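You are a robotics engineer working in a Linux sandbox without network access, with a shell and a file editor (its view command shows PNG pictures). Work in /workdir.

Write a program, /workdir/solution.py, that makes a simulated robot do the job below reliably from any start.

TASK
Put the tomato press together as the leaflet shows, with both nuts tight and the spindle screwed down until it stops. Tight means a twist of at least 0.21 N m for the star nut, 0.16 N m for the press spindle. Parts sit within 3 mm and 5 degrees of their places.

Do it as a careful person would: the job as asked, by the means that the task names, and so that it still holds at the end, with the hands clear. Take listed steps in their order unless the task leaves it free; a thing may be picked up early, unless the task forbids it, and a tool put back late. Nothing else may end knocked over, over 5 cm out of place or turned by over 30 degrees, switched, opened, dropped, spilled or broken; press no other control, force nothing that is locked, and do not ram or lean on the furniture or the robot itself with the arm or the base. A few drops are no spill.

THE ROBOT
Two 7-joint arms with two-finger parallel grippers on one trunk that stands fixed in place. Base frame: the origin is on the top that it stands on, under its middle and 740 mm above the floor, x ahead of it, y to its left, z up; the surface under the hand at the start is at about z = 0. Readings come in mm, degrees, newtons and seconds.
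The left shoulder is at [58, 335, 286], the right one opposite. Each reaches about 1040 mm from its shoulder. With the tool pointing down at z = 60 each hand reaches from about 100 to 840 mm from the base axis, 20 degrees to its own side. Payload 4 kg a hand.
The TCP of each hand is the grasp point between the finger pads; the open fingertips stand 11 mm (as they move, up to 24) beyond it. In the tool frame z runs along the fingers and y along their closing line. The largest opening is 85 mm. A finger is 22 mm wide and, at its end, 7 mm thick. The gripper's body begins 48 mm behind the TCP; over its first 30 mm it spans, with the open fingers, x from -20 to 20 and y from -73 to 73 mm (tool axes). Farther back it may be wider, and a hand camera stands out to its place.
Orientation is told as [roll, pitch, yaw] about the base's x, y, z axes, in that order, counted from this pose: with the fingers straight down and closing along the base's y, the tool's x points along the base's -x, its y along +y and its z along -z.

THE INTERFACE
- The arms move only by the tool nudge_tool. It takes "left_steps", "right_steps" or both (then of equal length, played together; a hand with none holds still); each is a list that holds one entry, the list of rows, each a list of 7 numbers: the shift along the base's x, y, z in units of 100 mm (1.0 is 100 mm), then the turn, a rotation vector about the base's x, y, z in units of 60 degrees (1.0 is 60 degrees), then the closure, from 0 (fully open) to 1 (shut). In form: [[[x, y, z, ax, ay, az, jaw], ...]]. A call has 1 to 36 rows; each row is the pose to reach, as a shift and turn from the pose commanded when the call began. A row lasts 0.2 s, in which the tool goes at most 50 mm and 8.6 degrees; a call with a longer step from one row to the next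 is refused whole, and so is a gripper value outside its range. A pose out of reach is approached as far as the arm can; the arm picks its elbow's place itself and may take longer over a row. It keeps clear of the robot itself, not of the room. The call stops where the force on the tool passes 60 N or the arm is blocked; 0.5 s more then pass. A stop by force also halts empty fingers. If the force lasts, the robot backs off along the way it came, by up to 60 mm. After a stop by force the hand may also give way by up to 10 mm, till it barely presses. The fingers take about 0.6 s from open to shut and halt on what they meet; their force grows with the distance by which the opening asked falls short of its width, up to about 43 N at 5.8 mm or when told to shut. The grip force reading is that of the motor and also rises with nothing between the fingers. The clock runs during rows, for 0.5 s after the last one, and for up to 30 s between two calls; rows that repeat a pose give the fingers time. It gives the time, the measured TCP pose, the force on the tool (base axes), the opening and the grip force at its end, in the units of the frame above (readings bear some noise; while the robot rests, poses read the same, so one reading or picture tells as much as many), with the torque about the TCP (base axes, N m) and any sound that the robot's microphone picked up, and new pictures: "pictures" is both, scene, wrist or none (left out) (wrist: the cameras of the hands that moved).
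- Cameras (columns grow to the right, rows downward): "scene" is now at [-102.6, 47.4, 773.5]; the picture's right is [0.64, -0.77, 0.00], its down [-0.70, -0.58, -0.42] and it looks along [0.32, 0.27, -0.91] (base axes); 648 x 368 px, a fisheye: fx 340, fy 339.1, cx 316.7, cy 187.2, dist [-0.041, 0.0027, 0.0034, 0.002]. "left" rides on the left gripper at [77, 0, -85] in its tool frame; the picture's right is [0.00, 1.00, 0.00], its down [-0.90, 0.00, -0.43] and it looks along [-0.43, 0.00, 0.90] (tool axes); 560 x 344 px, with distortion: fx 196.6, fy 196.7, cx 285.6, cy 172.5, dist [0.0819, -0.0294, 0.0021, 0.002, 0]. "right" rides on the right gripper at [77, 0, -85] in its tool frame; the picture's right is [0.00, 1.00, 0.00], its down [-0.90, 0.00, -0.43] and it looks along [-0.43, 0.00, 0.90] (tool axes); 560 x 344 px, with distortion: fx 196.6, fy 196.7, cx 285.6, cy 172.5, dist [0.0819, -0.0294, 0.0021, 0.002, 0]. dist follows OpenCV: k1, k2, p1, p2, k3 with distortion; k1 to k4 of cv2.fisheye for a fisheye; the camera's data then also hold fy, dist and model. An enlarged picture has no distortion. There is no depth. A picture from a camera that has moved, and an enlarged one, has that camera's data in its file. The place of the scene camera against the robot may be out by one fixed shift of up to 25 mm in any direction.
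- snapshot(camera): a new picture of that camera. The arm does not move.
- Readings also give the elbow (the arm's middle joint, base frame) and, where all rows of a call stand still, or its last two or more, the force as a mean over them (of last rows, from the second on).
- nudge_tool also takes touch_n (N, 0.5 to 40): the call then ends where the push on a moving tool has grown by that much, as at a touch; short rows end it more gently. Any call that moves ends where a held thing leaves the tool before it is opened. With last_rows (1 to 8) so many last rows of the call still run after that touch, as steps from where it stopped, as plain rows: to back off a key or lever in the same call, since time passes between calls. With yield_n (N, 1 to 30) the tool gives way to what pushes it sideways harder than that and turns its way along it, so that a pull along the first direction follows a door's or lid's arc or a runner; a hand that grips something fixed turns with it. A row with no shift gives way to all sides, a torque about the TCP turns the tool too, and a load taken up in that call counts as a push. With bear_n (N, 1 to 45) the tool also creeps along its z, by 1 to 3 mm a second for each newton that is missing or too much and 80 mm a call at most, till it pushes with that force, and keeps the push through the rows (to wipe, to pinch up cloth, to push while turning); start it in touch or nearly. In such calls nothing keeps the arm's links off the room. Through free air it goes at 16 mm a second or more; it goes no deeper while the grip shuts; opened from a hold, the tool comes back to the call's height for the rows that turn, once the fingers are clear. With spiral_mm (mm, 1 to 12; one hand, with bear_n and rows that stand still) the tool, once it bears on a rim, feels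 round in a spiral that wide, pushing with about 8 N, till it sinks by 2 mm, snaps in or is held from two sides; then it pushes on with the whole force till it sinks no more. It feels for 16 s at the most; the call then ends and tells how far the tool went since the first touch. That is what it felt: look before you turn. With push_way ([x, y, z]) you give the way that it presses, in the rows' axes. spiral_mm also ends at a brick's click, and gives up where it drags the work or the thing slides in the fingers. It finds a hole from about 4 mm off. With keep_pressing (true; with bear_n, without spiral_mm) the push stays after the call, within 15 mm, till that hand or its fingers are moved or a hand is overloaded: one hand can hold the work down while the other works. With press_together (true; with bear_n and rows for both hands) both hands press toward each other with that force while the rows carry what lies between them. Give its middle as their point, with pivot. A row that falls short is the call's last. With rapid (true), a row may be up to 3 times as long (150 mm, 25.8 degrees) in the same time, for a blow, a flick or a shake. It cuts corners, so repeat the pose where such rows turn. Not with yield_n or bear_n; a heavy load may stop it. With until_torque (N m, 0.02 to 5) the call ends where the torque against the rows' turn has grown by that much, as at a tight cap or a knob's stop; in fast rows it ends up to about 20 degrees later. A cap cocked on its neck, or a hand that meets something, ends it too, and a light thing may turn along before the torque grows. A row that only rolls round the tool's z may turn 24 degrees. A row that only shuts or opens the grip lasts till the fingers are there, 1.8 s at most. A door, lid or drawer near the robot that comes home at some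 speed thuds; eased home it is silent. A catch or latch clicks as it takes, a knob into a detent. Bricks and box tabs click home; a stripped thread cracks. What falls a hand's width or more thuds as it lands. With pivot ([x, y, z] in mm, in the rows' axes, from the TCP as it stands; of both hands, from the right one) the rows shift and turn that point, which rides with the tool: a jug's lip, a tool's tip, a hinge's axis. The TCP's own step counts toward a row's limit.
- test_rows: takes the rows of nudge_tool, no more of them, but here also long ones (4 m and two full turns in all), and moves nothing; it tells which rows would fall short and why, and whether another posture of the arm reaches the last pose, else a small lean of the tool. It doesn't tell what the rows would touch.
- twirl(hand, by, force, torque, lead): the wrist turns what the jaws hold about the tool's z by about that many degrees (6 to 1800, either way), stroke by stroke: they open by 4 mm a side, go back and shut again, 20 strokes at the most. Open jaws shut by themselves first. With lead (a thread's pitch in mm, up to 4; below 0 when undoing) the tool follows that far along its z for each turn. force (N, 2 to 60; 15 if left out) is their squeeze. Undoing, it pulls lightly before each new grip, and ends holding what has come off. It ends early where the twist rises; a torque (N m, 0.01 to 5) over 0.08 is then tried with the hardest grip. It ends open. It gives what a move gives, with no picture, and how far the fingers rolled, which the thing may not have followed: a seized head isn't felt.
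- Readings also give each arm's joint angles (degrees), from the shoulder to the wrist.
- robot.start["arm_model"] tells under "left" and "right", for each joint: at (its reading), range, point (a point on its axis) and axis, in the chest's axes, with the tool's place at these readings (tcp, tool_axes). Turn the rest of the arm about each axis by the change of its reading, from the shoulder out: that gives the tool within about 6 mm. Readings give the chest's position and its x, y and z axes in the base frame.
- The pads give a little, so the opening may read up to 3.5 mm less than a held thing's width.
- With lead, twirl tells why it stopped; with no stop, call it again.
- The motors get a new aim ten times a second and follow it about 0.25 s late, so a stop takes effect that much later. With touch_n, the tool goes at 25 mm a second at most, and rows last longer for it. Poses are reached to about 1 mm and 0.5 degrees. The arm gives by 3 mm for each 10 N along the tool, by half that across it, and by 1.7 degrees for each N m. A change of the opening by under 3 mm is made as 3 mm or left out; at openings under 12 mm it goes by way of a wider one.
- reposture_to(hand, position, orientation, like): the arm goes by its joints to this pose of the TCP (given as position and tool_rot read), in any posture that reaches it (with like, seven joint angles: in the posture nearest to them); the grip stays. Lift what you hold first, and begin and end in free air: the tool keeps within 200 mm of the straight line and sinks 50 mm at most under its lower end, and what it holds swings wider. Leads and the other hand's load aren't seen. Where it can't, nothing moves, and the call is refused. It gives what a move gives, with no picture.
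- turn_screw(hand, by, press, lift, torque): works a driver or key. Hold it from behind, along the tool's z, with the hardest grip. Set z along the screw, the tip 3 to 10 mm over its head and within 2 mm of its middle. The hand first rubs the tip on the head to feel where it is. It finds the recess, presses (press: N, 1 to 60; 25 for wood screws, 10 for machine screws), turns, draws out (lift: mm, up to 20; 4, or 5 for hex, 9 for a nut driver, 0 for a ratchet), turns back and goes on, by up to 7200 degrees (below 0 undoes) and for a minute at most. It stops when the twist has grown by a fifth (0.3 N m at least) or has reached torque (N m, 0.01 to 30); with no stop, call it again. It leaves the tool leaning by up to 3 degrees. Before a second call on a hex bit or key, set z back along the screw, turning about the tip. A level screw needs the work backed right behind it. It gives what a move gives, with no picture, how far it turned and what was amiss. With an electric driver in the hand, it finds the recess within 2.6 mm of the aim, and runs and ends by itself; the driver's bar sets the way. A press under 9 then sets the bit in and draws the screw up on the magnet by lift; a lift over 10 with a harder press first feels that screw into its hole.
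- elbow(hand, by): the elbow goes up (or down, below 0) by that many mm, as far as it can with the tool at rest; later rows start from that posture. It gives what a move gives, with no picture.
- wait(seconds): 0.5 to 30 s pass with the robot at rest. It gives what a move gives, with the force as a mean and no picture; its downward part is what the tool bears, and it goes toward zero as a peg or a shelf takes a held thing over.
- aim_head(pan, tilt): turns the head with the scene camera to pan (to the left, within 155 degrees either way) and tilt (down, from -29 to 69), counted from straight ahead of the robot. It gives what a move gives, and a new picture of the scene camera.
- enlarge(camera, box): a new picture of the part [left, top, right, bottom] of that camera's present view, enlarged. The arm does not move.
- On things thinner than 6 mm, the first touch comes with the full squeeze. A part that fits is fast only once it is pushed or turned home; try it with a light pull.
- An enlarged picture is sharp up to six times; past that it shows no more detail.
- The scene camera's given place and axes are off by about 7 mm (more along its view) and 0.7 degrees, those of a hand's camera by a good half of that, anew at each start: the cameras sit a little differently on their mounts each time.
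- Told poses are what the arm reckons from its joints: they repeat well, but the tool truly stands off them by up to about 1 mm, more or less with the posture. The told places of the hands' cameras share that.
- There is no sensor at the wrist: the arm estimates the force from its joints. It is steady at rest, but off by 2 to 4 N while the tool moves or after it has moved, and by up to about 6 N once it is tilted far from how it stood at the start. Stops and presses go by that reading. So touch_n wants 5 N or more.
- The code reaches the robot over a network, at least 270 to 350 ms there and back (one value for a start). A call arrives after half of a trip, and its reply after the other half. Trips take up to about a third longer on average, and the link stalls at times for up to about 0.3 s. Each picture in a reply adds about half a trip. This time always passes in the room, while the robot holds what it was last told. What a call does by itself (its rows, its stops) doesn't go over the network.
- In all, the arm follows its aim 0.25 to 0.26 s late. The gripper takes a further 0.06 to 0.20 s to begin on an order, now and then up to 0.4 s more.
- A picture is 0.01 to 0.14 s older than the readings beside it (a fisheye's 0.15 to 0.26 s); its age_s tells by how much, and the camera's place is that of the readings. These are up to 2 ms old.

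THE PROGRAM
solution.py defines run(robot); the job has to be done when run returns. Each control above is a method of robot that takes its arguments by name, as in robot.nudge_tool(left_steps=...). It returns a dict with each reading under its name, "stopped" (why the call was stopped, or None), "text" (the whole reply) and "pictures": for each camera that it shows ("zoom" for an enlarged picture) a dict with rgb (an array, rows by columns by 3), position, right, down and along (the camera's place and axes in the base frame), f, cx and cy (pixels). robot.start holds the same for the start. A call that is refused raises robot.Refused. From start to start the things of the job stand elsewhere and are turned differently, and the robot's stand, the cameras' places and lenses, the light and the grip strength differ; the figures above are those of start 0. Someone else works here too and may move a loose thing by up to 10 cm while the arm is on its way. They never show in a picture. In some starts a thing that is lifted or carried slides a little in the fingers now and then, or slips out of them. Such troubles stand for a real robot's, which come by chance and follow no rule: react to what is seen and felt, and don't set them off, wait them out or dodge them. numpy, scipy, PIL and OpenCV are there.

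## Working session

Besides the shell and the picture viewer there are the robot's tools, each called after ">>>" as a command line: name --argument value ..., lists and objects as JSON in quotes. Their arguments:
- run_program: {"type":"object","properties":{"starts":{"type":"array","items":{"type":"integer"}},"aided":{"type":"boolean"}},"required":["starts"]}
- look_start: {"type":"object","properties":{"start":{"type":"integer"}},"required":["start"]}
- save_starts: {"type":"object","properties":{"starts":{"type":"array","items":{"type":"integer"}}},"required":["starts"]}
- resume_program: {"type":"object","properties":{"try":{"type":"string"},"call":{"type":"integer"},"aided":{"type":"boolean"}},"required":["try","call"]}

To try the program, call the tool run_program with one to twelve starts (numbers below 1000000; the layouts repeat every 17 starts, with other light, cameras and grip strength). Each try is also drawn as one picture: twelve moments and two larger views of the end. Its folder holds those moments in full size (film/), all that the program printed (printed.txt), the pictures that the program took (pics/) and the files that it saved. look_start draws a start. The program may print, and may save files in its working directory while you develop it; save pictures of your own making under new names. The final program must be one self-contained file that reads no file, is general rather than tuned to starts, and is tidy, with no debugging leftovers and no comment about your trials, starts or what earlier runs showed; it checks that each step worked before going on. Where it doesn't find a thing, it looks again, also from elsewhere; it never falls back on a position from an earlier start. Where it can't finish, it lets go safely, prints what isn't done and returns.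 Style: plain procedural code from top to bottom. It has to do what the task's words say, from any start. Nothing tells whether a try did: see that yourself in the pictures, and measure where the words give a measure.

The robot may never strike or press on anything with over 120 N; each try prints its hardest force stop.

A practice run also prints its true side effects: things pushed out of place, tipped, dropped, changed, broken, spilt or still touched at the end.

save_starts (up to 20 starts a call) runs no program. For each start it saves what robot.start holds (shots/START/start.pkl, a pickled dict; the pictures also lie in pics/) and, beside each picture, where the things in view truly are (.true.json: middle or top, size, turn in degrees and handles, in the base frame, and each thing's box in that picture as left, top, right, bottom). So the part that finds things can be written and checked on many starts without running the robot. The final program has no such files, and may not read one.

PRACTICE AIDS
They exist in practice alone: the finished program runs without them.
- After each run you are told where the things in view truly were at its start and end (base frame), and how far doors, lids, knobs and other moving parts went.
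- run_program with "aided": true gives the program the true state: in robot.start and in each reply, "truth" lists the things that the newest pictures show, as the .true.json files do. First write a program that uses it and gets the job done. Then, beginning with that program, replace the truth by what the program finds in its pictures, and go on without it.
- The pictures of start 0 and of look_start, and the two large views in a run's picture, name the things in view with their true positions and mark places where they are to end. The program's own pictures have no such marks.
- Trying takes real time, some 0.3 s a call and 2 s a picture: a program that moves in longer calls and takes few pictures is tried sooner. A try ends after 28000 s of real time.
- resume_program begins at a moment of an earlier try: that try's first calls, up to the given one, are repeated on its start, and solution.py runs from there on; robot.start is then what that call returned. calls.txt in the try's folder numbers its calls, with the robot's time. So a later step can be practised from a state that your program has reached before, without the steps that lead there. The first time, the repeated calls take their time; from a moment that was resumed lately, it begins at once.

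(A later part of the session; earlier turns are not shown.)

```bash
cd /workdir && cat src/d_arm.py src/e_parts.py
```

```text
# ---------------------------------------------------------------- the arms

SIDE = {'left': 1, 'right': -1}
OTHER_HAND = {'left': 'right', 'right': 'left'}


def arm_foot(hand):
    return np.array(S['arm'][hand]['point'][0][:2])


@functools.cache
def joint_table(hand):
    """For each joint: its reading in the arm's model, a point on its axis, the axis, and that as a cross product."""
    model = S['arm'][hand]
    axes = unit(np.array(model['axis'], float))
    return [(at, np.array(point), axis, np.cross(np.eye(3), axis)) for at, point, axis in zip(model['at'], model['point'], axes)]


def forward(hand, q):
    """Tool poses, joint places and joint axes for a stack of joint angles."""
    rot, move = np.eye(3) * np.ones((len(q), 1, 1)), S['chest']
    places, axes = np.zeros((2, len(q), 7, 3))
    for j, (at, point, axis, cross) in enumerate(joint_table(hand)):
        places[:, j], axes[:, j] = rot @ point + move, rot @ axis
        a = np.radians(q[:, j] - at)[:, None, None]
        rot = rot + rot @ (np.sin(a) * cross + (1 - np.cos(a)) * (cross @ cross))
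        move = places[:, j] - rot @ point
    tool = np.eye(4) * np.ones((len(q), 1, 1))
    tool[:, :3, :3] = rot @ np.array(S['arm'][hand]['tool_axes']).T
    tool[:, :3, 3] = rot @ np.array(S['arm'][hand]['tcp']) + move
    return tool, places, axes


def solve(hand, goals, q, rounds):
    """Joint angles for the goals by least joint motion from q, as the arm itself finds them."""
    limits = np.array(S['arm'][hand]['range']) + [2, -2]
    limits[3, 0] = 14
    for n in range(rounds + 1):
        tool, places, axes = forward(hand, q)
        error = np.hstack([(goals[..., :3, 3] - tool[:, :3, 3]) / 300, np.radians(rotvec(tool, goals))])
        if n == rounds or np.abs(error).max() < 2e-4:
            return q, 300 * np.linalg.norm(error, axis=1), places
        jac = np.concatenate([np.cross(axes, tool[:, None, :3, 3] - places) / 300, axes], 2)
        step = (jac @ np.linalg.solve(np.swapaxes(jac, 1, 2) @ jac + 5e-4 * np.eye(6), error[..., None]))[..., 0]
        step *= np.minimum(1, 0.4 / np.maximum(np.abs(step).max(1, keepdims=True), 1e-9))
        q = np.clip(q + np.degrees(step), limits[:, 0], limits[:, 1])


def tool_pose(hand):
    pose = shift(*S['read'][hand + '_position'])
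    pose[:3, :3] = Rotation.from_euler('xyz', S['read'][hand + '_tool_rot'], degrees=True).as_matrix() @ DOWN[:3, :3]
    return pose


def joints(hand):
    return np.array(S['read'][hand + '_joint angles'], float)


def gap(hand):
    return S['read'][hand + '_finger_gap']


def force(hand):
    return np.array(S['read'][hand + '_wrist_force'], float)


def line(a, b, mm=46.0, degrees=8.0):
    """Poses along the straight way from a to b, without a itself."""
    rot = rotvec(a, b)
    count = int(max(1, np.ceil(distance(a, b) / mm), np.ceil(np.linalg.norm(rot) / degrees)))
    poses = []
    for part in np.arange(1, count + 1) / count:
        pose = twist(np.r_[0, 0, 0, np.radians(rot) * part]) @ a
        pose[:3, 3] = a[:3, 3] + part * (b[:3, 3] - a[:3, 3])
        poses.append(pose)
    return poses



def command(name, **arguments):
    S['read'] = getattr(S['robot'], name)(**arguments)
    return S['read']


def play(hand, poses, **options):
    """Send the hand through these poses. Returns why it stopped short, if it did."""
    poses = np.array(poses)
    while len(poses):
        start = tool_pose(hand)
        rows = np.c_[(poses[:36, :3, 3] - start[:3, 3]) / 100, rotvec(start, poses[:36]) / 60]
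        steps = np.diff(np.vstack([np.zeros(6), rows]), axis=0)
        allowed = (np.linalg.norm(steps[:, :3], axis=1) < 0.499) & (np.linalg.norm(steps[:, 3:], axis=1) < 0.143)
        count = np.r_[allowed, False].argmin()
        if not count:
            return 'the arm fell short'
        rows = np.c_[rows[:count], np.full(count, S['jaw'][hand])]
        if command('nudge_tool', **{hand + '_steps': [rows.tolist()]}, **options)['stopped']:
            return S['read']['stopped']
        poses = poses[count:]
    return None


def aim_jaws(hand, opening):
    """The opening that the hand takes up during its next move."""
    S['jaw'][hand] = float(np.clip(1 - opening / 85, 0, 1))


def set_jaws(hand, opening):
    aim_jaws(hand, opening)
    play(hand, [tool_pose(hand)] * 2)


# ---------------------------------------------------------------- the things

FLOOR = 18.0  # the inside of the base, above the table
POCKET = 61.2  # from the base's middle to that of a pocket
POST = 135.0  # from the base's middle to a post
POST_TOP = 88.2
TABLE_DEPTH = 814.0
STRETCH = 1300.0  # the length of table, from the wall, that the press's parts are laid out on


def circle(radius, z, corners=16, x=0.0):
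    return closed(ring(radius, z, corners) + x * X), Z


def base_shape():
    """x runs along the posts and the spout points along -y."""
    solids = [drum(92, 0, 32, None, '', corners=24), drum(72, 32, 42, None, '', corners=10),
              cuboid(-20, 20, -114, -88, 0, 31, None, '')]
    lines = [(ring(radius, 32.3, 24, -75)[:-1], Z) for radius in (92.3, 87.7)] + [circle(73.7, 42.5, 10)]
    for k in range(10):
        outer, tab = np.array([[67.5, -18, 42.5], [67.5, 18, 42.5]]), closed(oblong(52, 54.9, -13.2, 13.2, 42.4))
        lines += [(apply(turn(Z, 18 + 36 * k), polygon), Z) for polygon in (outer, tab)]
    for side in (1, -1):
        solids += [cuboid(side * 92, side * 151, -22.4, 22.4, 0, 13.6, None, 'h'),
                   drum(9, 13.6, POST_TOP, None, 'sh', side * POST, 16), drum(3.9, POST_TOP, 112.1, None, 'sh', side * POST, 12)]
        lines.append((np.array([[side * 23.3, -87, 32.3], [side * 9.5, -113, 32.3]]), Z))
    tops = np.vstack([ring(80, 32.5, 16), ring(35, 42.5, 8), grid([-140, -110, 110, 140], [-14, 14], [14])])
    return make_shape(solids, lines, spots=[(tops, Z, RED)])


def yoke_shape():
    solids, lines = [drum(15.8, 39, 64, RED, corners=24)], [circle(7.7, 64)]
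    for side in (1, -1):
        solids += [cuboid(side * 96, side * 150, -13.1, 13.1, 0, 11.8, RED),
                   slab([(side * x, z) for x, z in ((84, 0), (98, 0), (88, 49), (78, 55.5), (78, 40))], 11.3, RED),
                   slab([(side * x, z) for x, z in ((10, 40), (78, 40), (78, 55.5), (10, 59.8))], 11.3, RED, 'lh')]
        lines.append(circle(4.3, 11.8, 12, side * POST))
    return make_shape(solids, lines, 3)


def hoop_shape():
    """Segments of a ring; only the round edges show."""
    outer, inner = closed(ring(74.3, 0, 24)), closed(ring(55.5, 0, 24))
    sections = [np.array([a + 12 * Z, b, b + 16 * Z, a + 16 * Z]) for a, b in zip(inner, outer)]
    shape = make_shape([drum(74, 0, 16, corners=48)], [circle(55.5, 16, 48)], spots=[(ring(65, 16, 20), Z, PALE | DARK)])
    return dict(shape, solids=[loft(a, b) for a, b in zip(sections[:-1], sections[1:])])


def stave_shape():
    """x runs across its width and z along its length."""
    ends = [loft(oblong(-16, 16, -5, 5, side * 46), oblong(-14.2, 14.2, -3.2, 3.2, side * 50), edges='sh') for side in (1, -1)]
    shape = make_shape([cuboid(-16, 16, -5, 5, -46, 46, WOOD)] + ends, step=2.5)
    return dict(shape, solids=[cuboid(-15.9, 15.9, -4.9, 4.9, -48, 48)])


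def rack_shape():
    slots = [(closed(oblong(x - 17.2, x + 17.2, y - 6, y + 6, 26)), Z) for x, y in grid(span(-96, 96, 48), [-30, 30])]
    return make_shape([cuboid(-121.7, 121.7, -48, 48, 0, 26, BROWN)], slots)


def leaflet_shape():
    """The board leans back along x from its front edge."""
    board = np.array([[0, -210, 1], [0, 210, 1], [143, 210, 265], [143, -210, 265.0]])
    margin = np.array([[143 * part, y, 265 * part] for part, y in grid([0.06, 0.35, 0.65, 0.94], [-195, -105, 0, 105, 195])])
    return make_shape([slab([(-3, 0), (195, 0), (146, 280)], 213, None, '')], [(closed(board), Z)], 8, [(margin, Z, PALE | DARK)])


def room_shape():
    """From the table's rear corner at the wall: x runs to the railing and y into the wall."""
    outline = oblong(0, TABLE_DEPTH, -1900, 0, 0)[[0, 3, 2, 1]]
    wall, railing = cuboid(-1500, 1500, 0, 900, -100, 2000, None, ''), cuboid(TABLE_DEPTH + 15, TABLE_DEPTH + 200, -3000, 0, -100, 320, None, '')
    return make_shape([wall, railing], [(outline + 0.5 * Z, Z)], 20)


def trunk_shape():
    mast = loft(oblong(-45, 25, -18, 18, 110), oblong(-190, -50, -25, 25, 850))
    return make_shape([drum(54, 0, 85, corners=16), cuboid(-125, 72, -33, 33, 80, 115), mast], step=500)


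def finger_marks():
    """Edges of the open gripper that its own camera sees."""
    marks = [[[11, 44, 6], [11, 44, -26.5], [11, 49.1, -26.5], [11, 49.1, 7.3], [11, 44, 7.3]],
             [[-11, 42.6, 6], [-11, 42.6, -20]], [[7, 42.6, 11.1], [-6, 42.6, 11.1]],
             [[11, 0, -51], [11, 7.8, -48.9], [11, 15.1, -48.9], [11, 15.1, -51.4]],
             closed(ring(1.33, 0, 8))[:, [2, 0, 1]] + [11, 33.7, -53.5]]
    return make_shape([cuboid(-1, 1, -1, 1, -200, -199, None, '')],
                      [(np.array(mark, float) * [1, side, 1], X) for mark in marks for side in (1, -1)], 1.5)


SHAPES = dict(
    base=base_shape(), yoke=yoke_shape(), hoop=hoop_shape(), stave=stave_shape(), rack=rack_shape(),
    leaflet=leaflet_shape(), room=room_shape(), trunk=trunk_shape(), column=make_shape([drum(47, 0, 300, corners=12)], step=500),
    plate=make_shape([drum(50.5, 0, 12.2, WOOD), drum(16, 12.2, 55, WOOD), drum(6, 55, 66, None, 'ls', corners=16)],
                     [circle(4.5, 68)], 2.5),
    block=make_shape([drum(20, 0, 43, WOOD), drum(17, 43, 44.8, PALE | DARK, 'h')], step=2),
    holder=make_shape([drum(30, 0, 35, BROWN)], [circle(7.5, 35)], 3),
    nut=make_shape([drum(8.5, 0, 8, None, 'ls', corners=16), drum(14.3, 8, 22, DARK)], [circle(3.9, 22, 12)], 1.5),
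    spindle=make_shape([drum(6, 0, 50, None, 'ls', corners=16), drum(10, 50, 57.4, None, '', corners=12),
                        drum(25.7, 57.4, 71.4, DARK), drum(23, 71.4, 74, DARK, 'h')], step=2))


def resting(kind, rotation, support=0.0):
    """The pose of a thing so turned, with its middle over the origin and its lowest point at the support's height."""
    middle = apply(rotation, SHAPES[kind]['middle'][None])[0]
    return shift(-middle[0], -middle[1], support - apply(rotation, SHAPES[kind]['corners'])[:, 2].min()) @ rotation


# for each kind: a colour that it shows at a point, and the turn after which it looks the same
SIGNS = dict(base=(RED, (80, 0, 32), 360), yoke=(RED, (40, 0, 55), 180), rack=(BROWN, (0, 0, 26), 180),
             plate=(WOOD, (0, 0, 12), 0), hoop=(PALE | DARK, (65, 0, 16), 0), block=(WOOD | PALE, (0, 0, 30), 0),
             holder=(BROWN, (17, 0, 35), 0), spindle=(DARK, (0, 0, 64), 360), nut=(DARK, (0, 0, 15), 0),
             stave=(WOOD, (0, 0, 0), 180))
# the ways a kind may rest, if not just upright on the table: its tilt about x and the height of its support
LYING = 71.6
RESTS = dict(spindle=[(LYING, 0), (0, 4)], stave=[(90, 0), (90, 12), (90, 26), (0, 0)])
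COUNTS = dict(base=1, yoke=1, rack=1, plate=1, hoop=1, block=1, holder=1, spindle=1, nut=2, stave=10)

MAP_SIZE = 420  # the table's map, in cells of 5 mm
CELLS = grid(np.arange(MAP_SIZE) * 5 - 700, np.arange(MAP_SIZE) * 5 - 700, [0])


def seats_for(kind, place=0):
    """The poses, in the base's frame, that a part may have in the press; place tells which pocket or post."""
    if kind == 'stave':
        return np.array([turn(Z, 18 + 36 * place) @ shift(POCKET, 0, FLOOR + 50) @ turn(Z, yaw) @ turn(X, tilt)
                         for yaw, tilt in grid([90, 270], [0, 180])])
    x, z = dict(plate=(0, FLOOR), block=(0, FLOOR + 55), hoop=(0, FLOOR + 88), yoke=(0, POST_TOP),
                nut=(POST * (1 - 2 * place), 110), spindle=(0, POST_TOP + 62))[kind]
    return np.array([shift(x, 0, z) @ turn(Z, yaw) for yaw in range(0, 360, 180 if kind == 'yoke' else 15)])
```

```bash
cd /workdir && cat src/f_move.py src/g_look.py src/i_plan.py
```

```text
# ---------------------------------------------------------------- room to move

def bounds(thing):
    """The corners of the box round a thing, and the inverse of its pose."""
    if thing.get('bounds', [None])[0] is not thing['pose']:
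        corners = apply(thing['pose'], SHAPES[thing['kind']]['corners']).astype(np.float32)
        thing['bounds'] = thing['pose'], corners.min(0), corners.max(0), inv(thing['pose']).astype(np.float32)
    return thing['bounds'][1:]


def room_at(points, skip=(), most=20):
    """How far points are from the nearest thing on the table, up to the most."""
    flat = np.ascontiguousarray(points.reshape(-1, 3).T, np.float32)
    room = np.full(flat.shape[1], most, np.float32)
    low, high = flat.min(1) - most, flat.max(1) + most
    for thing in S['things']:
        first, last, back = bounds(thing)
        if (first > high).any() or (last < low).any() or thing.get('hand') or any(thing is other for other in skip):
            continue
        near = np.flatnonzero(((flat > first[:, None] - most) & (flat < last[:, None] + most)).all(0))
        local = back[:3, :3] @ flat[:, near] + back[:3, 3:]
        for solid in SHAPES[thing['kind']]['solids'] if len(near) else []:
            close = np.flatnonzero(((local > solid['box'][0] - most) & (local < solid['box'][1] + most)).all(0))
            apart = (solid['planes'][:, :3] @ local[:, close] - solid['planes'][:, 3:]).max(0)
            room[near[close]] = np.minimum(room[near[close]], apart)
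    return room.reshape(points.shape[:-1])


def clutter_room(points):
    """How far points are from the low things of no known kind."""
    cells = (points[..., 1::-1] - CELLS[0, :2]) / 5
    return np.maximum(lookup(S['clutter'], cells), points[..., 2] - 25)


def from_rod(points, a, b):
    """How far points are from the straight line between a and b."""
    along = (((points - a) * (b - a)).sum(-1) / np.square(b - a).sum(-1)).clip(0, 1)
    return np.linalg.norm(points - a - along[..., None] * (b - a), axis=-1)


def note_rest(hand):
    """Note where an arm's links are while it waits."""
    tool, places, _ = forward(hand, joints(hand)[None])
    S['rods'][hand] = [(places[0, 1], places[0, 3], 55), (places[0, 3], places[0, 5], 55), (places[0, 5], tool[0, :3, 3], 90)]


def room_from_robot(points, hand):
    """How far points are from the other arm, where it last came to rest."""
    rods = S['rods'][OTHER_HAND[hand]]
    flat = np.ascontiguousarray(points.reshape(-1, 3).T)
    low, high = flat.min(1) - 130, flat.max(1) + 130
    return np.min([np.full(points.shape[:-1], 99.0)]
                  + [from_rod(points, a, b) - radius for a, b, radius in rods
                     if (np.maximum(a, b) > low).all() and (np.minimum(a, b) < high).all()], 0)


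def hand_room(hand, poses, opening, skip=()):
    """The least room around the hand at each of these poses."""
    points, needs = hand_points(int(round(opening)))
    points = apply(poses, points)
    room = np.minimum(room_at(points, skip, 23), clutter_room(points))
    room = np.minimum(room, room_from_robot(points[:, ::3], hand).min(1)[:, None]) - needs
    return np.minimum(room.min(1), np.where(needs > 0, points[..., 2] + 2, 99).min(1))


@functools.cache
def thing_points(kind):
    return skin(SHAPES[kind]['solids'], 9)


def load_room(hand, thing, poses, skip=()):
    """The least room around a carried thing at each of these poses of it."""
    points = apply(poses, thing_points(thing['kind']))
    return np.minimum(room_at(points, [thing, *skip]), room_from_robot(points, hand)).min(1)


def arm_room(hand, places):
    """The least room around the arm's links, for a stack of joint places."""
    parts = span(0, 1, 0.125)[:, None]
    links = [places[:, None, a] + parts * (places[:, None, b] - places[:, None, a]) for a, b in ((1, 3), (3, 5), (5, 6))]
    points = np.concatenate(links, 1)
    own = [thing for thing in S['things'] if thing.get('arm') == hand]
    room = np.minimum(np.minimum(room_at(points, own, 80), points[..., 2]), room_from_robot(points, hand))
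    column = from_rod(links[2], np.r_[arm_foot(hand), 0], np.r_[arm_foot(hand), 300]) - 47
    return np.minimum(room.min(1), column.min(1)) - 50


# ---------------------------------------------------------------- travel

SAFE_HEIGHT = 128.0  # above all that may stand loose on the table


def to_polar(hand, poses):
    """Bearing and distance from the arm's foot, height, the fingers' lean (two parts) and the roll about them."""
    out = poses[..., :2, 3] - arm_foot(hand)
    bearing = heading(out)
    local = Rotation.from_rotvec(-bearing[..., None] * Z, degrees=True).as_matrix() @ poses[..., :3, :3]
    swing = unit(np.cross(-Z, local[..., 2])) * np.degrees(np.arccos(-local[..., 2, 2:].clip(-1, 1)))
    upright = Rotation.from_rotvec(-swing, degrees=True).as_matrix() @ local
    return np.stack([bearing, np.linalg.norm(out, axis=-1), poses[..., 2, 3], swing[..., 0], swing[..., 1],
                     heading(upright[..., 0])], -1)


def from_polar(hand, polar):
    """The poses for a stack of such figures; at no roll the camera is on the outer side."""
    polar = np.array(polar, float)
    turns = [polar[:, :1] * Z, polar[:, 3:6] * [1, 1, 0], (polar[:, 5:] + 180) * Z]
    bearing, swing, roll = (Rotation.from_rotvec(t, degrees=True).as_matrix() for t in turns)
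    poses = np.tile(np.eye(4), (len(polar), 1, 1))
    poses[:, :3, :3] = bearing @ swing @ roll @ DOWN[:3, :3]
    poses[:, :3, 3] = np.r_[arm_foot(hand), 0] + bearing[:, :, 0] * polar[:, 1:2] + polar[:, 2:3] * Z
    return poses


def postures(hand, poses):
    """Elbow-up joint angles for these poses, and what each costs; a pose out of reach costs 999."""
    polar = to_polar(hand, poses)
    q = np.tile([0.0, 30, 0, 90, 0, 60, 0], (len(poses), 1))
    q[:, 0], q[:, 6] = -SIDE[hand] * polar[:, 0], -SIDE[hand] * polar[:, 5].clip(-150, 150)
    q, miss, places = solve(hand, poses, q, 14)
    limits = np.array(S['arm'][hand]['range'], float)
    limits[5, 0] = 0
    spare = np.minimum(q - limits[:, 0], limits[:, 1] - q)
    room = arm_room(hand, places)
    cost = np.maximum(0, 1 - spare / [20, 20, 100, 30, 60, 20, 25]).sum(1) + np.maximum(0, 1 - room / 25)
    return q, np.where((miss < 0.5) & (spare > [4, 4, 4, 2.2, 4, 4, 4]).all(1) & (room > 4), cost, 999)


def follows(hand, poses, q):
    """The joint angles after these poses if the arm can follow them from q, else None."""
    q, trail = q[None], []
    for pose in poses:
        q, miss, places = solve(hand, pose, q, 4)
        if miss[0] > 1.5:
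            return None
        trail.append(places[0])
    return q[0] if not trail or arm_room(hand, np.array(trail)).min() > 0 else None


def way_room(hand, poses):
    """The least room around the hand and its load at each pose."""
    room = np.minimum(hand_room(hand, poses, max(gap(hand), 85 * (1 - S['jaw'][hand]))), poses[:, 2, 3] - 20)
    thing = S['held'][hand]
    if thing:
        carried = poses @ thing['grip']
        room = np.min([room, load_room(hand, thing, carried), apply(carried, SHAPES[thing['kind']]['corners'])[..., 2].min(1)], 0)
    return room


def is_clear(hand, poses, growth=0.25):
    """Whether the hand has room on this way; it needs less near the ends if it is tight there."""
    room = way_room(hand, poses)
    needs = [min(room[end], 6) - 2 + growth * (distance(poses, poses[end]) + angle(poses, poses[end])) for end in (0, -1)]
    return (room >= np.minimum(np.minimum(*needs), 16)).all()


def lowest(hand, tool):
    """The height of the lowest point of the hand and its load."""
    points, thing = hand_points(int(round(gap(hand))))[0], S['held'][hand]
    if thing:
        points = np.vstack([points, apply(thing['grip'], SHAPES[thing['kind']]['corners'])])
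    return apply(tool, points)[:, 2].min()


def eased(fine):
    """Rows along these closely spaced poses that start and end gently."""
    length = np.r_[0, np.cumsum(np.maximum(distance(fine[:-1], fine[1:]) / 43, angle(fine[:-1], fine[1:]) / 7.2))]
    steps = np.r_[0.4, np.ones(max(0, int(np.ceil(length[-1] - 1.25)))), 0.6, 0.25]
    index = np.interp(np.cumsum(steps) / steps.sum() * length[-1], length, np.arange(len(fine)))
    return list(fine[np.round(index).astype(int)]) if length[-1] > 0.005 else []


def way_up(hand, pose, q, height):
    """The end of a straight way up from this pose, with nothing lower than the height, and the joint angles there; or None."""
    rise = max(0.0, height - lowest(hand, pose))
    outward, back = unit(pose[:3, 3] * [1, 1, 0] - np.r_[arm_foot(hand), 0]), -pose[:3, 2] * [1, 1, 0]
    for aside in (0 * X, back, -0.5 * outward, 0.5 * outward, -1.2 * outward):
        top = shift(*rise * (Z + aside)) @ pose
        poses = np.array([pose] + line(pose, top, 20))
        angles = follows(hand, poses, q)
        if angles is not None and is_clear(hand, poses, 0):
            return top, angles
    return None


def way_by_rows(hand, start, goal, q, like, heights):
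    """The shortest clear way round the arm's foot, at one of the heights, that ends near a posture; or None."""
    first, last = to_polar(hand, start), to_polar(hand, goal)
    last[5] += 360 * np.round((first[5] - SIDE[hand] * (like[6] - q[6]) - last[5]) / 360)
    for height in heights:
        stops = [first] + [np.r_[end[:2], height, end[3:]] for end in (first, last) if height] + [last]
        poses = [pose for a, b in zip(stops[:-1], stops[1:]) for pose in eased(from_polar(hand, a + span(0, 1, 0.002)[:, None] * (b - a)))]
        if is_clear(hand, np.array([start] + poses + [goal])):
            angles = follows(hand, poses, q)
            if angles is not None and np.abs(angles - like)[[1, 3, 5]].max() < 8 and np.abs(angles - like).max() < 40:
                return poses
    return None


def way_by_joints(hand, start, goal):
    """Postures that lead from one to another, if need be by way of a raised or a folded arm; or None."""
    stops = [[None] + [np.r_[-SIDE[hand] * to_polar(hand, forward(hand, q[None])[0][0])[0], middle, q[6]]
                       for middle in ([-2, 0, 84, 0, 88], [-24, 0, 112, 0, 92])] for q in (start, goal)]
    ways = [[q for q in (start, first, last, goal) if q is not None] for first in stops[0] for last in stops[1]]
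    for way in sorted(ways, key=lambda way: np.abs(np.diff(way, axis=0)).max(1).sum()):
        legs = list(zip(way[:-1], way[1:]))
        tools, places, _ = forward(hand, np.vstack([np.linspace(a, b, 2 + int(np.abs(b - a).max() / 3)) for a, b in legs]))
        if is_clear(hand, tools) and arm_room(hand, places).min() > 0:
            return [q for a, b in legs for q in np.linspace(a, b, 2 + int(np.abs(b - a)[:6].max() / 60))[1:]]
    return None


def reposture(hand, q):
    """Move the arm by its joints. Returns whether it got there."""
    pose = forward(hand, q[None])[0][0]
    orientation = Rotation.from_matrix(pose[:3, :3] @ DOWN[:3, :3]).as_euler('xyz', degrees=True)
    try:
        return not command('reposture_to', hand=hand, position=pose[:3, 3].tolist(), orientation=orientation.tolist(), like=q.tolist())['stopped']
    except S['robot'].Refused as refusal:
        log('  refused', refusal)  #dev
        return False


def straight(a, b):
    return eased(np.array([a] + line(a, b, 1, 0.2)))


def travel(hand, goal, like=None):
    """Take the hand to the goal through free air, to end near a posture. Returns whether it got there."""
    start = tool_pose(hand)
    like = postures(hand, goal[None])[0][0] if like is None else like
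    poses = way_by_rows(hand, start, goal, joints(hand), like, [None])
    if poses is None:
        up, down = way_up(hand, start, joints(hand), SAFE_HEIGHT), way_up(hand, goal, like, SAFE_HEIGHT)
        if not up or not down:
            return False
        top = max(up[0][2, 3], down[0][2, 3])
        across = way_by_rows(hand, up[0], down[0], up[1], down[1], [None, top] + [z for z in (200, 270, 350, 430) if z > top + 20])
        if across is None:
            stops = way_by_joints(hand, up[1], down[1])
            if not stops or play(hand, straight(start, up[0])) or not all(reposture(hand, q) for q in stops):
                return False
            poses = straight(tool_pose(hand), goal)
        else:
            poses = straight(start, up[0]) + across + straight(down[0], goal)
    return not play(hand, poses) and distance(tool_pose(hand), goal) < 6


def go_over(hand, tool, height, back=0.0):
    """Travel to above this pose of the tool, drawn back along the fingers, with nothing lower than the height."""
    near = tool @ shift(0, 0, -back)
    q = follows(hand, line(tool, near), postures(hand, tool[None])[0][0])
    top = q is not None and way_up(hand, near, q, height)
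    return bool(top) and travel(hand, *top)


# ---------------------------------------------------------------- looking

def camera_pose(picture):
    pose = shift(*picture['position'])
    pose[:3, :3] = np.array([picture['right'], picture['down'], picture['along']]).T
    return pose


def make_view(hand, tool, picture, opening):
    """A picture with its camera's place; 'open' marks the pixels that the hand leaves free."""
    camera = tool @ S['camera'][hand]
    view = dict(eye=camera[:3, 3], axes=camera[:3, :3], f=picture['f'], centre=np.array([picture['cx'], picture['cy']]) - 0.5,
                tone=tones(picture['rgb']), tool=tool, hand=hand)
    view['rgb'] = picture['rgb']  #dev
    view['open'] = np.pad(np.ones(np.array(picture['rgb'].shape[:2]) - 4, np.uint8), 2)
    if opening is not None:
        view['open'] &= ~covered(view, [(hand_solids(opening, 15)[:7] + [cuboid(0, 38, -24, 24, -100, -66)], tool)], 2)
    return view


def look(hand, points=None):
    """A view from the hand's camera, enlarged so far that it still holds these points."""
    lens = S['robot'].start['pictures'][hand]
    size = np.array(lens['rgb'].shape[1::-1])
    low, high = np.zeros(2), size
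    if points is not None:
        local = apply(inv(tool_pose(hand) @ S['camera'][hand]), points)
        pixels = (1.03 * lens['f'] * local[:, :2] / np.maximum(local[:, 2:], 1) + [lens['cx'], lens['cy']]).clip(0, size)
        half = size / 2 * np.clip(((np.ptp(pixels, axis=0) + 8) / size).max(), 1 / 6, 1)
        middle = ((pixels.min(0) + pixels.max(0)) / 2).clip(half, size - half)
        low, high = middle - half, middle + half
    reply = S['robot'].enlarge(camera=hand, box=np.round(np.r_[low, high]).astype(int).tolist())
    for thing in filter(None, S['held'].values()):
        thing['pose'] = tool_pose(thing['hand']) @ thing['grip']
    keep(hand, reply)  #dev
    return make_view(hand, tool_pose(hand), reply['pictures']['zoom'], gap(hand))


def true_camera(hand, picture):
    """Where the camera sits on the tool, from a picture of the open fingers."""
    view, marks = make_view(hand, tool_pose(hand), picture, None), finger_marks()
    shifts = grid(*[span(-14, 14, 0.9)] * 3)
    best = shifts[edge_scores(marks, view['tool'], shifts @ view['tool'][:3, :3].T, view, 3, 200)[0].argmax()]
    seen, support = fit(marks, view['tool'] @ shift(*best), [view], [2, 2, 2, 0.15, 0.15, 0.15], reaches=(1, 0.7, 0.5, 0.4))
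    return inv(seen) @ view['tool'] @ S['camera'][hand], support


# ---------------------------------------------------------------- choosing grips and places

FINAL, TURNING, CARRYING = 2, 1, 0  # a grip that mounts the thing, one that can stand it up, one that only moves it
APPROACH = 40.0


def grips_at(point, up, closing, leans, width, rank, cost=0.0):
    """Grips from the side 'up' whose pads reach down to the point, leaning about the closing line."""
    found = []
    for side, a in grid([1, -1], leans):
        along = turn(closing, a)[:3, :3] @ -up
        pose = shift(*(point + up * (8 * np.cos(np.radians(a)) + 11 * abs(np.sin(np.radians(a)))) - along * (fingertip(width) - 8)))
        pose[:3, :3] = np.c_[np.cross(side * closing, along), side * closing, along]
        found.append(dict(pose=pose, width=width, rank=rank, cost=cost + (a / 50) ** 2))
    return found


@functools.cache
def grips_on(kind):
    """All grips on a kind of thing; a grip's pose is that of the tool in the thing's frame."""
    grips, around = [], ring(1.0, 0, 24)
    if kind == 'stave':
        for end, face in grid([1, -1], [1, -1]):
            toward = end * face
            for place, cost in ((34, 0.0), (18, 0.3)):
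                point = np.array([0, -3.8 * face, end * place])
                grips += grips_at(point, face * Y, X, toward * np.array([33, 44, 55]), 32, TURNING, cost - 0.5)
                grips += grips_at(point, face * Y, X, toward * np.array([-30, -15, 0, 18]), 32, CARRYING, 0.5 - cost)
        for end in (1, -1):
            grips += grips_at(28 * end * Z, end * Z, Y, [0, 15, -15], 10, FINAL)
            grips += grips_at(28 * end * Z, end * Z, Y, [35, -35], 10, CARRYING)
            grips += grips_at(28 * end * Z, end * Z, X, [0, 20, -20, 40, -40], 32, CARRYING)
    if kind in ('plate', 'block'):
        height, width = (24, 32) if kind == 'plate' else (16, 40)
        for closing in around[:12]:
            grips += grips_at(height * Z, Z, closing, [0, 20, -20], width, FINAL)
            grips += grips_at(height * Z, Z, closing, [40, -40], width, CARRYING)
    if kind == 'hoop':
        for closing in around:
            grips += grips_at(64.2 * closing + 1.5 * Z, Z, closing, [0], 19.5, FINAL)
            grips += grips_at(64.2 * closing + 1.5 * Z, Z, closing, [25, -25], 19.5, CARRYING)
    if kind == 'yoke':
        for x in (30, -30):
            grips += grips_at(np.array([x, 0, 38]), Z, Y, [0, 15, -15], 22.6, FINAL)
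        for x in (30, -30, 62, -62):
            grips += grips_at(np.array([x, 0, 38]), Z, Y, [0, 20, -20, 40, -40], 22.6, CARRYING, abs(x) / 30)
    if kind == 'nut':
        for closing in around[:12]:
            grips += grips_at(9 * Z, Z, closing, [0], 29, FINAL)
            grips += grips_at(6 * Z, Z, closing, [20, -20, 40, -40], 29, CARRYING)
    if kind == 'spindle':
        up = turn(X, -LYING)[:3, 2]
        grips += grips_at(64.4 * Z - 8 * up, up, X, [-40, -20, 0, 20, 40], 53, CARRYING)
        for closing in around[:12]:
            grips += grips_at(56 * Z, Z, closing, [0], 53, FINAL)
    return grips


def hand_costs(hand, tools, opening, skip):
    """What it costs to bring the hand to each of these poses along its fingers; 999 where it can't be."""
    costs = np.full(len(tools), 999.0)
    index = np.flatnonzero((tools[:, 2, 2] < -0.25) & (apply(tools, grid([-11, 11], [-opening / 2, opening / 2], [fingertip(opening)]))[..., 2].min(1) > -1.5))
    room = np.full(len(index), 30.0)
    for back in (0, APPROACH):
        if len(index):
            room = np.minimum(room, hand_room(hand, tools[index] @ shift(0, 0, -back), opening, skip) - back / 10)
            index, room = index[room > 0.5], room[room > 0.5]
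    if len(index):
        reach = postures(hand, np.vstack([tools[index], shift(0, 0, APPROACH) @ tools[index]]))[1].reshape(2, -1).max(0)
        costs[index] = reach + 2 * np.maximum(0, 1 - room / 14) ** 2
    return costs


def usable_grips(hand, thing, pose, rank):
    """The grips of this rank that the hand can take on the thing at this pose, the cheapest first."""
    grips = [grip for grip in grips_on(thing['kind']) if grip['rank'] == rank and abs(pose[2, :3] @ grip['pose'][:3, 1]) < 0.42]
    found = []
    for spare in (11, 6):
        for width in {grip['width'] for grip in grips}:
            some = [grip for grip in grips if grip['width'] == width]
            costs = hand_costs(hand, pose @ np.array([grip['pose'] for grip in some]), width + spare, [thing])
            found += [dict(grip, opening=width + spare, cost=grip['cost'] + cost) for grip, cost in zip(some, costs) if cost < 99]
        if found:
            break
    return sorted(found, key=lambda grip: grip['cost'])


def way_out(hand, thing, grip):
    """Shifts that free a gripped thing: straight up, or first out from under what is above it. None if there are none."""
    pose = thing['pose']
    slides = [np.zeros(3)] + [length * way for length in (25, 50, 80) for way in (pose[:3, 2], -pose[:3, 2]) if thing['kind'] == 'stave' and lean(pose) > 60]
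    tight = min(load_room(hand, thing, pose[None])[0], 0) - 1.0
    for slide in slides:
        corners = [slide * [1, 1, 0] + 1.5 * Z, slide * [1, 1, 0] + APPROACH * Z]
        steps = [corners[0] * part for part in span(0, 1, 0.2)] + [corners[0] + z * Z for z in span(0, APPROACH, 6)]
        poses = np.array([shift(*step) @ pose for step in steps])
        if (load_room(hand, thing, poses).min() > tight and hand_room(hand, poses @ grip['pose'], grip['width'], [thing]).min() > 0
                and postures(hand, poses[-1:] @ grip['pose'])[1][0] < 99):
            return corners if slide.any() else corners[1:]
    return None


def roll_costs(hand, start, tools):
    """A price on long ways and long turns of the wrist."""
    first, lasts = to_polar(hand, start), to_polar(hand, tools)
    return np.abs(lasts[:, 5] - first[5]) / 400 + distance(start, tools) / 700


def best_seat(hand, thing, grip, start, seats):
    """Of the seats in the press, the cheapest for a thing held by this grip, and its cost."""
    tools = things('base')[0]['pose'] @ seats @ grip['pose']
    costs = hand_costs(hand, tools, grip['width'] + 6, [thing]) + roll_costs(hand, start, tools)
    return seats[costs.argmin()], costs.min()


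def free_spots(thing):
    """Bare places on the table near the left arm, and the room around each."""
    spots = np.r_[arm_foot('left'), 0] + np.vstack([ring(r, 0, int(r / 5.5)) for r in span(230, 680, 35)])
    spots = spots[on_table(spots, 70)]
    room = np.min([room_at(spots + z * Z, [thing], 110) for z in (4, 45, 100)], 0)
    return spots, np.minimum(room, clutter_room(spots))


def best_spot(hand, thing, grip, start, rank):
    """A free place to set a thing down so that the left hand then has a grip of this rank: the pose and its cost."""
    kind, radius = thing['kind'], SHAPES[thing['kind']]['radius']
    tilts = dict(stave=[0, 180] if rank == FINAL else [90, -90], spindle=[LYING]).get(kind, [0])
    rests = np.array([resting(kind, turn(Z, yaw) @ turn(X, tilt)) for yaw, tilt in grid(span(0, 340, 20), tilts)])
    rests = rests[((rests @ grip['pose'])[:, 2, 2] < -0.25)]
    spots, room = free_spots(thing)
    spots, room = spots[room > min(radius, 45)], room[room > min(radius, 45)]
    if not len(rests) or not len(spots):
        return None, 999
    poses = np.tile(rests, (len(spots), 1, 1))
    poses[:, :3, 3] += np.repeat(spots, len(rests), 0)
    polar = to_polar(hand, poses @ grip['pose'])
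    # the arm has the most freedom at middling distances, with its fingers leaning outward farther out and inward nearer
    costs = (roll_costs(hand, start, poses @ grip['pose']) + distance(poses, things('base')[0]['pose']) / 700 + (polar[:, 5] / 170) ** 4
             + np.repeat(1 - room / 110, len(rests)) * 2 + ((polar[:, 1] - 450 + 4 * polar[:, 4]) / 250) ** 2)
    order = costs.argsort()
    for batch in np.array_split(order[:1500], max(1, len(order[:1500]) // 100)):
        corners = apply(poses[batch], SHAPES[kind]['corners'])
        batch = batch[on_table(corners, 25).all(1) & (clutter_room(corners).min(1) > 12) & (load_room(hand, thing, poses[batch]) > 12)]
        total = costs[batch] + hand_costs(hand, poses[batch] @ grip['pose'], grip['opening'], [thing])
        for n in total.argsort()[:3]:
            if total[n] < 99 and usable_grips('left', thing, poses[batch[n]], rank):
                return poses[batch[n]], total[n]
    return None, 999


def plan_move(hand, thing, seats):
    """How to take a thing nearer to being mounted: a grip, the way out, and the rank of grip that the move ends in."""
    aims = [(None, FINAL), (FINAL, TURNING), (FINAL, FINAL), (FINAL, CARRYING)]
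    if thing['kind'] == 'stave' and lean(thing['pose']) > 45:
        aims = [(FINAL, TURNING), (TURNING, TURNING), (TURNING, CARRYING)]
    for aim, rank in aims:
        plans = []
        for grip in usable_grips(hand, thing, thing['pose'], rank)[:8] if aim or hand == 'left' else []:
            if plans and (len(plans) >= (1 if aim else 4) or grip['cost'] > plans[0]['cost']):
                break
            shifts, tool = way_out(hand, thing, grip), thing['pose'] @ grip['pose']
            if shifts is not None:
                cost = (best_spot(hand, thing, grip, tool, aim) if aim else best_seat(hand, thing, grip, tool, seats))[1]
                cost += grip['cost'] + roll_costs(hand, tool_pose(hand), tool[None])[0] + 0.5 * len(shifts)
                plans += [dict(hand=hand, thing=thing, grip=grip, aim=aim, cost=cost)] * int(cost < 99)
        if plans:
            return min(plans, key=lambda plan: plan['cost'])
    return None
```

```bash
cd /workdir && cat src/h_find.py
```

```text
# ---------------------------------------------------------------- finding things

def things(*kinds):
    return [thing for thing in S['things'] if thing['kind'] in kinds]


def middle_of(thing):
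    return apply(thing['pose'], SHAPES[thing['kind']]['middle'][None])[0]


def blocks_of(some):
    return [(SHAPES[thing['kind']]['solids'], thing['pose']) for thing in some]


def on_table(points, margin=0.0):
    """Which points lie over the press's stretch of the table."""
    x, y, _ = np.moveaxis(apply(inv(things('room')[0]['pose']), points), -1, 0)
    return (x > margin) & (x < TABLE_DEPTH - margin) & (y < -margin) & (y > margin - STRETCH)


def learn_table_tone(views):
    """The table's tone in each hand's camera, from the patch in front of the trunk."""
    patch = grid(span(80, 300, 10), span(-200, 450, 10), [0])
    for hand in {view['hand'] for view in views}:
        seen = [lookup(view['tone'], project(view, patch[in_sight(view, patch)])[0]) for view in views if view['hand'] == hand]
        S['table'][hand] = np.median(np.vstack(seen), 0)


def sort_colours(view):
    """Give each pixel a colour by how its tone differs from the table's."""
    tone = cv2.GaussianBlur(view['tone'], (0, 0), 0.7) - S['table'][view['hand']].astype(np.float32)
    for reach in (0.05, 0.03):
        plain = (np.abs(tone[::3, ::3, 1:]).max(2) < reach) & (np.abs(tone[::3, ::3, 0]) < 0.7) & (view['open'][::3, ::3] > 0)
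        if plain.mean() > 0.06:
            tone -= np.median(tone[::3, ::3][plain], 0)
    bright, red, yellow = np.moveaxis(tone, 2, 0)
    grey = np.abs(red) + np.abs(yellow) < 0.085
    weight = (grey & (view['open'] > 0) & (np.abs(bright) < 0.5))[::4, ::4].astype(np.float32)
    around = cv2.GaussianBlur(weight * bright[::4, ::4], (0, 0), 12) / (cv2.GaussianBlur(weight, (0, 0), 12) + 0.05)
    dim = (bright < cv2.resize(np.minimum(around, 0), bright.shape[::-1]) - 0.3) & (red + yellow < 0.03)
    blue = red + yellow < -0.085
    wood = (yellow + 0.25 * bright > 0.185) & (bright > -0.55) & (red > 0.06)
    view['colour'] = np.select([(red > 0.3) & (yellow < 0.5 * red - 0.08), wood, (yellow > 0.055) & (red > 0.06),
                                (blue & (bright < -0.05)) | dim, blue | (bright > 0.3), grey],
                               [RED, WOOD, BROWN, DARK, PALE, TABLE], OTHER).astype(np.uint8)


def match(kind, pose, shifts, views, step):
    """How well edges and colours bear out a thing at the pose, moved by each of the shifts, to within a step."""
    shape, total, weight = SHAPES[kind], 0.0, 0.0
    for view in views:
        edges, shown = edge_scores(shape, pose, shifts, view, step / max(grain(view, apply(pose, shape['middle'][None])[0]), 0.1))
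        total, weight = total + edges * colour_scores(shape, pose, shifts, view) * shown, weight + shown
    return total / (weight + 0.25)


def close_in(kind, pose, views, reach):
    """The best pose within reach of this one, moved and turned on the table."""
    middle = apply(pose, SHAPES[kind]['middle'][None])[0]
    shifts = grid(span(-reach, reach, reach / 4), span(-reach, reach, reach / 4), [0])
    turns = np.degrees(reach / SHAPES[kind]['radius']) * np.array([0, -0.3, 0.3, -0.6, 0.6, -1, 1])
    poses = [shift(*middle) @ turn(Z, a) @ shift(*-middle) @ pose for a in turns[:1 if looks_round(kind, pose) else 7]]
    scores = np.array([match(kind, turned, shifts, views, reach / 3) for turned in poses])
    best = np.unravel_index(scores.argmax(), scores.shape)
    return shift(*shifts[best[1]]) @ poses[best[0]], scores.max()


def looks_round(kind, pose):
    return kind in ('plate', 'block', 'hoop', 'holder', 'nut', 'spindle') and lean(pose) < 10


def sweep(kind, rests, places, views, step):
    """For each place on the table, the best of these resting poses and its score."""
    scores = np.zeros((len(rests), len(places)))
    tiles = np.floor(places[:, :2] / max(0.45 * views[0]['eye'][2], 2 * SHAPES[kind]['radius'])) @ [1, 1000]
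    for part in (tiles == key for key in np.unique(tiles)):
        middle = places[part].mean(0)
        facing = [view for view in views if in_sight(view, places[part] + 10 * Z).any() or kind == 'leaflet']
        for n, rest in enumerate(rests if facing else []):
            scores[n, part] = match(kind, shift(*middle) @ rest, places[part] - middle, facing, step)
    poses = np.array(rests)[scores.argmax(0)]
    poses[:, :3, 3] += places
    return poses, scores.max(0)


def find_room(views):
    """The table with the wall at its end and the railing along its front, from where its colour shows."""
    seen = np.zeros(len(CELLS), np.uint8)
    for view in views:
        seen |= at_cells(view, (view['colour'] == TABLE) & view['open'])
    cells = CELLS[cv2.morphologyEx(seen.reshape(MAP_SIZE, -1), cv2.MORPH_OPEN, np.ones((9, 9), np.uint8)).ravel() > 0]
    rears, best = np.arange(-400, 1, 3), (0, 0, 0)
    for yaw in span(-90, 45, 0.5):
        across = np.sort(cells @ turn(Z, yaw)[:3, 0])
        counts = np.searchsorted(across, rears + TABLE_DEPTH - 10) - np.searchsorted(across, rears + 10)
        best = max(best, (counts.max(), yaw, rears[counts.argmax()]))
    pose = turn(Z, best[1]) @ shift(best[2])
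    local = apply(inv(pose), cells)
    pose = pose @ shift(0, np.percentile(local[(local[:, 0] > 100) & (local[:, 0] < 500), 1], 99.7) + 5)
    return dict(kind='room', pose=fit(SHAPES['room'], pose, views, [10, 10, 0, 0, 0, 1], reaches=(14, 8, 5, 3))[0])


def at_cells(view, mask):
    """Which cells of the table's map show within this mask."""
    pixels, depth = project(view, CELLS)
    return (lookup(255 * mask.astype(np.uint8), pixels) == 255) & (depth > 50) & (depth < 1000)


def find_leaflets(views):
    room = things('room')[0]['pose']
    places = apply(room, grid(span(400, 700, 20), span(-2000, -200, 20), [0]))
    poses, scores = sweep('leaflet', [turn(Z, heading(room[:, 0]) + a) for a in span(-15, 15, 5)], places, views, 18)
    found = []
    for _ in range(2):
        pose, score = close_in('leaflet', close_in('leaflet', poses[scores.argmax()], views, 24)[0], views, 8)
        scores[distance(poses, pose) < 420] = 0
        log('leaflet', round(score, 2), pose[:2, 3], heading(pose[:, 0]))  #dev
        if score > 0.22:
            found.append(dict(kind='leaflet', pose=fit(SHAPES['leaflet'], pose, views, [4, 4, 0, 0, 0, 1], reaches=(6, 4, 3))[0]))
    return found


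def neighbours(thing):
    """The things that may hide a part of this one."""
    return [other for other in S['things'] if other is not thing and other['kind'] != 'room'
            and np.linalg.norm(middle_of(other) - middle_of(thing)) < SHAPES[other['kind']]['radius'] + SHAPES[thing['kind']]['radius'] + 130]


def shown_spots(thing, view):
    """The thing's spots that face the camera, their colours, and which of them nothing hides."""
    points, colours = facing_spots(SHAPES[thing['kind']], thing['pose'], view)
    shown = in_sight(view, points)
    for solids, pose in blocks_of(neighbours(thing) + [thing]) if shown.any() else []:
        shown[shown] = ~hidden(solids, pose, view['eye'], points[shown] + 1.5 * unit(view['eye'] - points[shown]))
    return points, colours, shown


def colours_seen(thing, view):
    """How much of a thing is in sight, and which shares of that have its own colour and the table's."""
    points, colours, shown = shown_spots(thing, view)
    if not shown.any():
        return 0.0, 0.0, 0.0
    columns, rows = np.round(project(view, points[shown])[0]).astype(int).T
    found = view['colour'][rows, columns]
    return shown.mean(), np.mean(found & colours[shown] > 0), np.mean(found == TABLE)


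def level_slack(pose, mm, degrees):
    """The slack, in a thing's own axes, for sliding and turning on the table."""
    upright = np.abs(pose[2, :3]) > 0.9
    return np.r_[mm * ~upright, degrees * upright]


def best_view(thing, views):
    """The view that shows a thing in most detail, and its blur there: a pixel's size, counted larger if a part is hidden."""
    blurs = [max(grain(view, middle_of(thing)), 0.2) / max(np.r_[shown_spots(thing, view)[2], 0].mean(), 1e-3) ** 2 for view in views]
    return views[np.argmin(blurs)], min(blurs)


def spout_first(pose, views):
    """This pose of the base or its opposite: the one that shows more red at the spout, seen from well above."""
    poses, red = np.array([pose, pose @ turn(Z, 180)]), np.zeros(2)
    spouts = apply(poses, grid([-5, 0, 5], [-100, -104, -108], [27]))
    for view in views:
        if in_sight(view, spouts).all():
            red += lookup(np.uint8(view['colour'] == RED), project(view, spouts)[0]).sum(1) * unit(view['eye'] - pose[:3, 3])[2] ** 12
    return poses[int(red[1] > red[0] + 1)]


def settle(thing, views, reach):
    """Fit a thing to the best of the views. Returns whether edges and colours there bear it out."""
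    kind, pose, shape = thing['kind'], thing['pose'], SHAPES[thing['kind']]
    view, thing['blur'] = best_view(thing, views)
    fine = max(0.8, 0.6 * grain(view, middle_of(thing)))
    options = dict(others=blocks_of(neighbours(thing)), reaches=np.geomspace(max(reach, 2 * fine), fine, 5))
    if kind == 'spindle' and lean(pose) > 10:
        pose, support = fit(shape, pose, [view], [5, 5, 0, 0, 0, 6], frame=inv(pose) @ shift(*middle_of(thing)), **options)
    elif kind == 'stave':
        side = np.abs(pose[2, :3]).argmax()
        level = twist(np.r_[0, 0, 0, np.cross(pose[:3, side] * np.sign(pose[2, side]), Z)]) @ pose
        level = twist(np.r_[0, 0, 0, np.cross(level[:3, side] * np.sign(pose[2, side]), Z)]) @ level
        level[:3, 3] = ground(view, project(view, pose[None, :3, 3])[0], (16, 5, 50)[side])[0]
        free, free_support = fit(shape, pose, [view], [6, 6, 6, 8, 8, 8], **options)
        pose, support = fit(shape, level, [view], level_slack(level, 5, 6), **options)
        sunk = room_at(apply(pose, thing_points(kind)), [thing]).min() < -3.5
        if free_support > support + (-0.05 if sunk else 0.08) and free[2, 3] > level[2, 3] + 2 + 2 * fine:
            pose, support = free, free_support
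    else:
        pose, support = fit(shape, pose, [view], level_slack(pose, 5, 0 if looks_round(kind, pose) else 4), **options)
    thing['pose'] = spout_first(pose, views) if kind == 'base' else pose
    shown, own, bare = colours_seen(thing, view)
    log('   fit', kind, middle_of(thing), 'lean %.1f blur %.2f support %.2f shown %.2f own %.2f bare %.2f' % (lean(pose), thing['blur'], support, shown, own, bare))  #dev
    return support > 0.35 and support * own > 0.33 and own > 0.65 and shown > 0.2


def explain(view, some):
    """Close the pixels that these things account for."""
    for thing in some:
        own = np.bitwise_or.reduce(SHAPES[thing['kind']]['spot_colours']) if thing['kind'] in COUNTS else 255
        size = 1 + int(np.clip(1.5 / grain(view, middle_of(thing)), 1, 6)) + 4 * (thing['kind'] not in COUNTS)
        view['open'] = view['open'] & ~(covered(view, blocks_of([thing]), size) & ((view['colour'] != WOOD) | (own & WOOD > 0)))


def blobs(view, colour):
    """The open pixels of a colour, without those in thin streaks."""
    size = 3 + 2 * int(1.2 * view['f'] / view['eye'][2])
    return np.argwhere(cv2.erode((view['colour'] & colour > 0) * view['open'], np.ones((size, size), np.uint8)))[:, ::-1]


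def discover(kind, views, rest_of):
    """Search what is left of the views for more things of a kind."""
    colour, anchor, period = SIGNS[kind]
    radius = SHAPES[kind]['radius']
    step = np.clip(radius / 10, 3.5, 9)
    poses, scores = [np.zeros((0, 4, 4))], [np.zeros(0)]
    signs = [blobs(view, colour) for view in rest_of]
    for tilt, support in RESTS.get(kind, [(0, 0)]):
        rest = resting(kind, turn(X, tilt), support)
        x, y, z = apply(rest, np.array([anchor], float))[0]
        places = np.vstack([ground(view, pixels, z) for view, pixels in zip(rest_of, signs)])
        places = np.unique(np.round(places[on_table(places, 5)] / step) @ [1, 1j, 0]) * step
        if len(places) > 3:
            yaws = [0] if looks_round(kind, rest) else span(0, period, np.degrees(1.6 * step / radius))[1:]
            found = sweep(kind, [turn(Z, a) @ shift(-x, -y) @ rest for a in yaws], np.c_[places.real, places.imag, 0 * places.real], rest_of, step)
            poses, scores = poses + [found[0]], scores + [found[1]]
    poses, scores = np.vstack(poses), np.concatenate(scores)
    for _ in range(3 * COUNTS[kind] + 1):
        if not len(scores) or scores.max() < 0.1:
            break
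        guess = poses[scores.argmax()]
        scores[(distance(poses, guess) < 3 * step) & (angle(poses, guess) < 25)] = 0
        pose, score = close_in(kind, guess, rest_of, step)
        if score < 0.15:
            continue
        thing = dict(kind=kind, pose=pose)
        if settle(thing, views, step):
            log('   new', kind, 'score %.2f' % score)  #dev
            S['things'].append(thing)
            points = apply(poses, np.array([anchor], float))[:, 0]
            before = np.sum([in_sight(view, points) for view in rest_of], 0)
            for view in rest_of:
                explain(view, [thing])
            scores *= np.sum([in_sight(view, points) for view in rest_of], 0) > 0.5 * before
            if len(things(kind)) >= COUNTS[kind]:
                break


def unexplained(view):
    """A copy of the view in which only the table, and what is on it but not yet known, is open."""
    rest = dict(view, open=view['open'] & covered(view, [([cuboid(4, TABLE_DEPTH - 4, -1900, -2, 0, 1)], things('room')[0]['pose'])]))
    explain(rest, [thing for thing in S['things'] if thing['kind'] != 'room'])
    return rest


def forget(thing):
    S['things'] = [other for other in S['things'] if other is not thing]


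def known(thing):
    return any(other is thing for other in S['things'])


def loose(*kinds):
    """The things of these kinds that are neither in a hand nor in the press."""
    return [thing for thing in things(*kinds) if not thing.get('hand') and 'seat' not in thing]


def follow_base():
    """What sits in the press goes where its base is."""
    S['things'] = [thing for thing in S['things'] if 'seat' not in thing]
    for base in things('base'):
        for thing in S['seated']:
            thing['pose'] = base['pose'] @ thing['seat']
        S['things'] += S['seated']


def notice(views, wanted=None):
    """Bring the things up to date with these views; the wanted one is fitted anew in any case."""
    for view in views:
        sort_colours(view)
    for thing in sorted(loose(*COUNTS), key=lambda thing: -middle_of(thing)[2]):
        view, blur = best_view(thing, views)
        shown, own, bare = colours_seen(thing, view)
        before = dict(thing)
        if shown > 0.25 and (thing is wanted or blur < 0.8 * thing['blur'] or bare > 0.15 or own < 0.6):
            if bare > 0.6 or not settle(thing, [view], np.clip(3 * thing['blur'], 3, 9)):
                thing.update(before)
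                if blur < 2.5 or bare > 0.6:
                    log('   gone', thing['kind'], middle_of(thing), 'shown %.2f own %.2f bare %.2f' % (shown, own, bare))  #dev
                    forget(thing)
    follow_base()
    rest_of = [unexplained(view) for view in views] if any(len(things(kind)) < COUNTS[kind] for kind in COUNTS) else []
    for kind in COUNTS:
        if len(things(kind)) < COUNTS[kind]:
            discover(kind, views, rest_of)
            if kind == 'base':
                follow_base()
                rest_of = [unexplained(view) for view in views]


def map_clutter(views):
    """How far each cell of the table's map is from what else lies about."""
    strange, bare = np.zeros((2, len(CELLS)), bool)
    for view in views:
        rest = unexplained(view)
        strange |= at_cells(rest, (rest['colour'] & (PALE | BROWN | OTHER) > 0) & rest['open'])
        bare |= at_cells(view, (view['colour'] == TABLE) & view['open'])
    clutter = cv2.morphologyEx((strange & ~bare).reshape(MAP_SIZE, -1).astype(np.uint8), cv2.MORPH_OPEN, np.ones((3, 3), np.uint8))
    S['clutter'] = 5 * cv2.distanceTransform(1 - clutter, cv2.DIST_L2, 3) - 12
```

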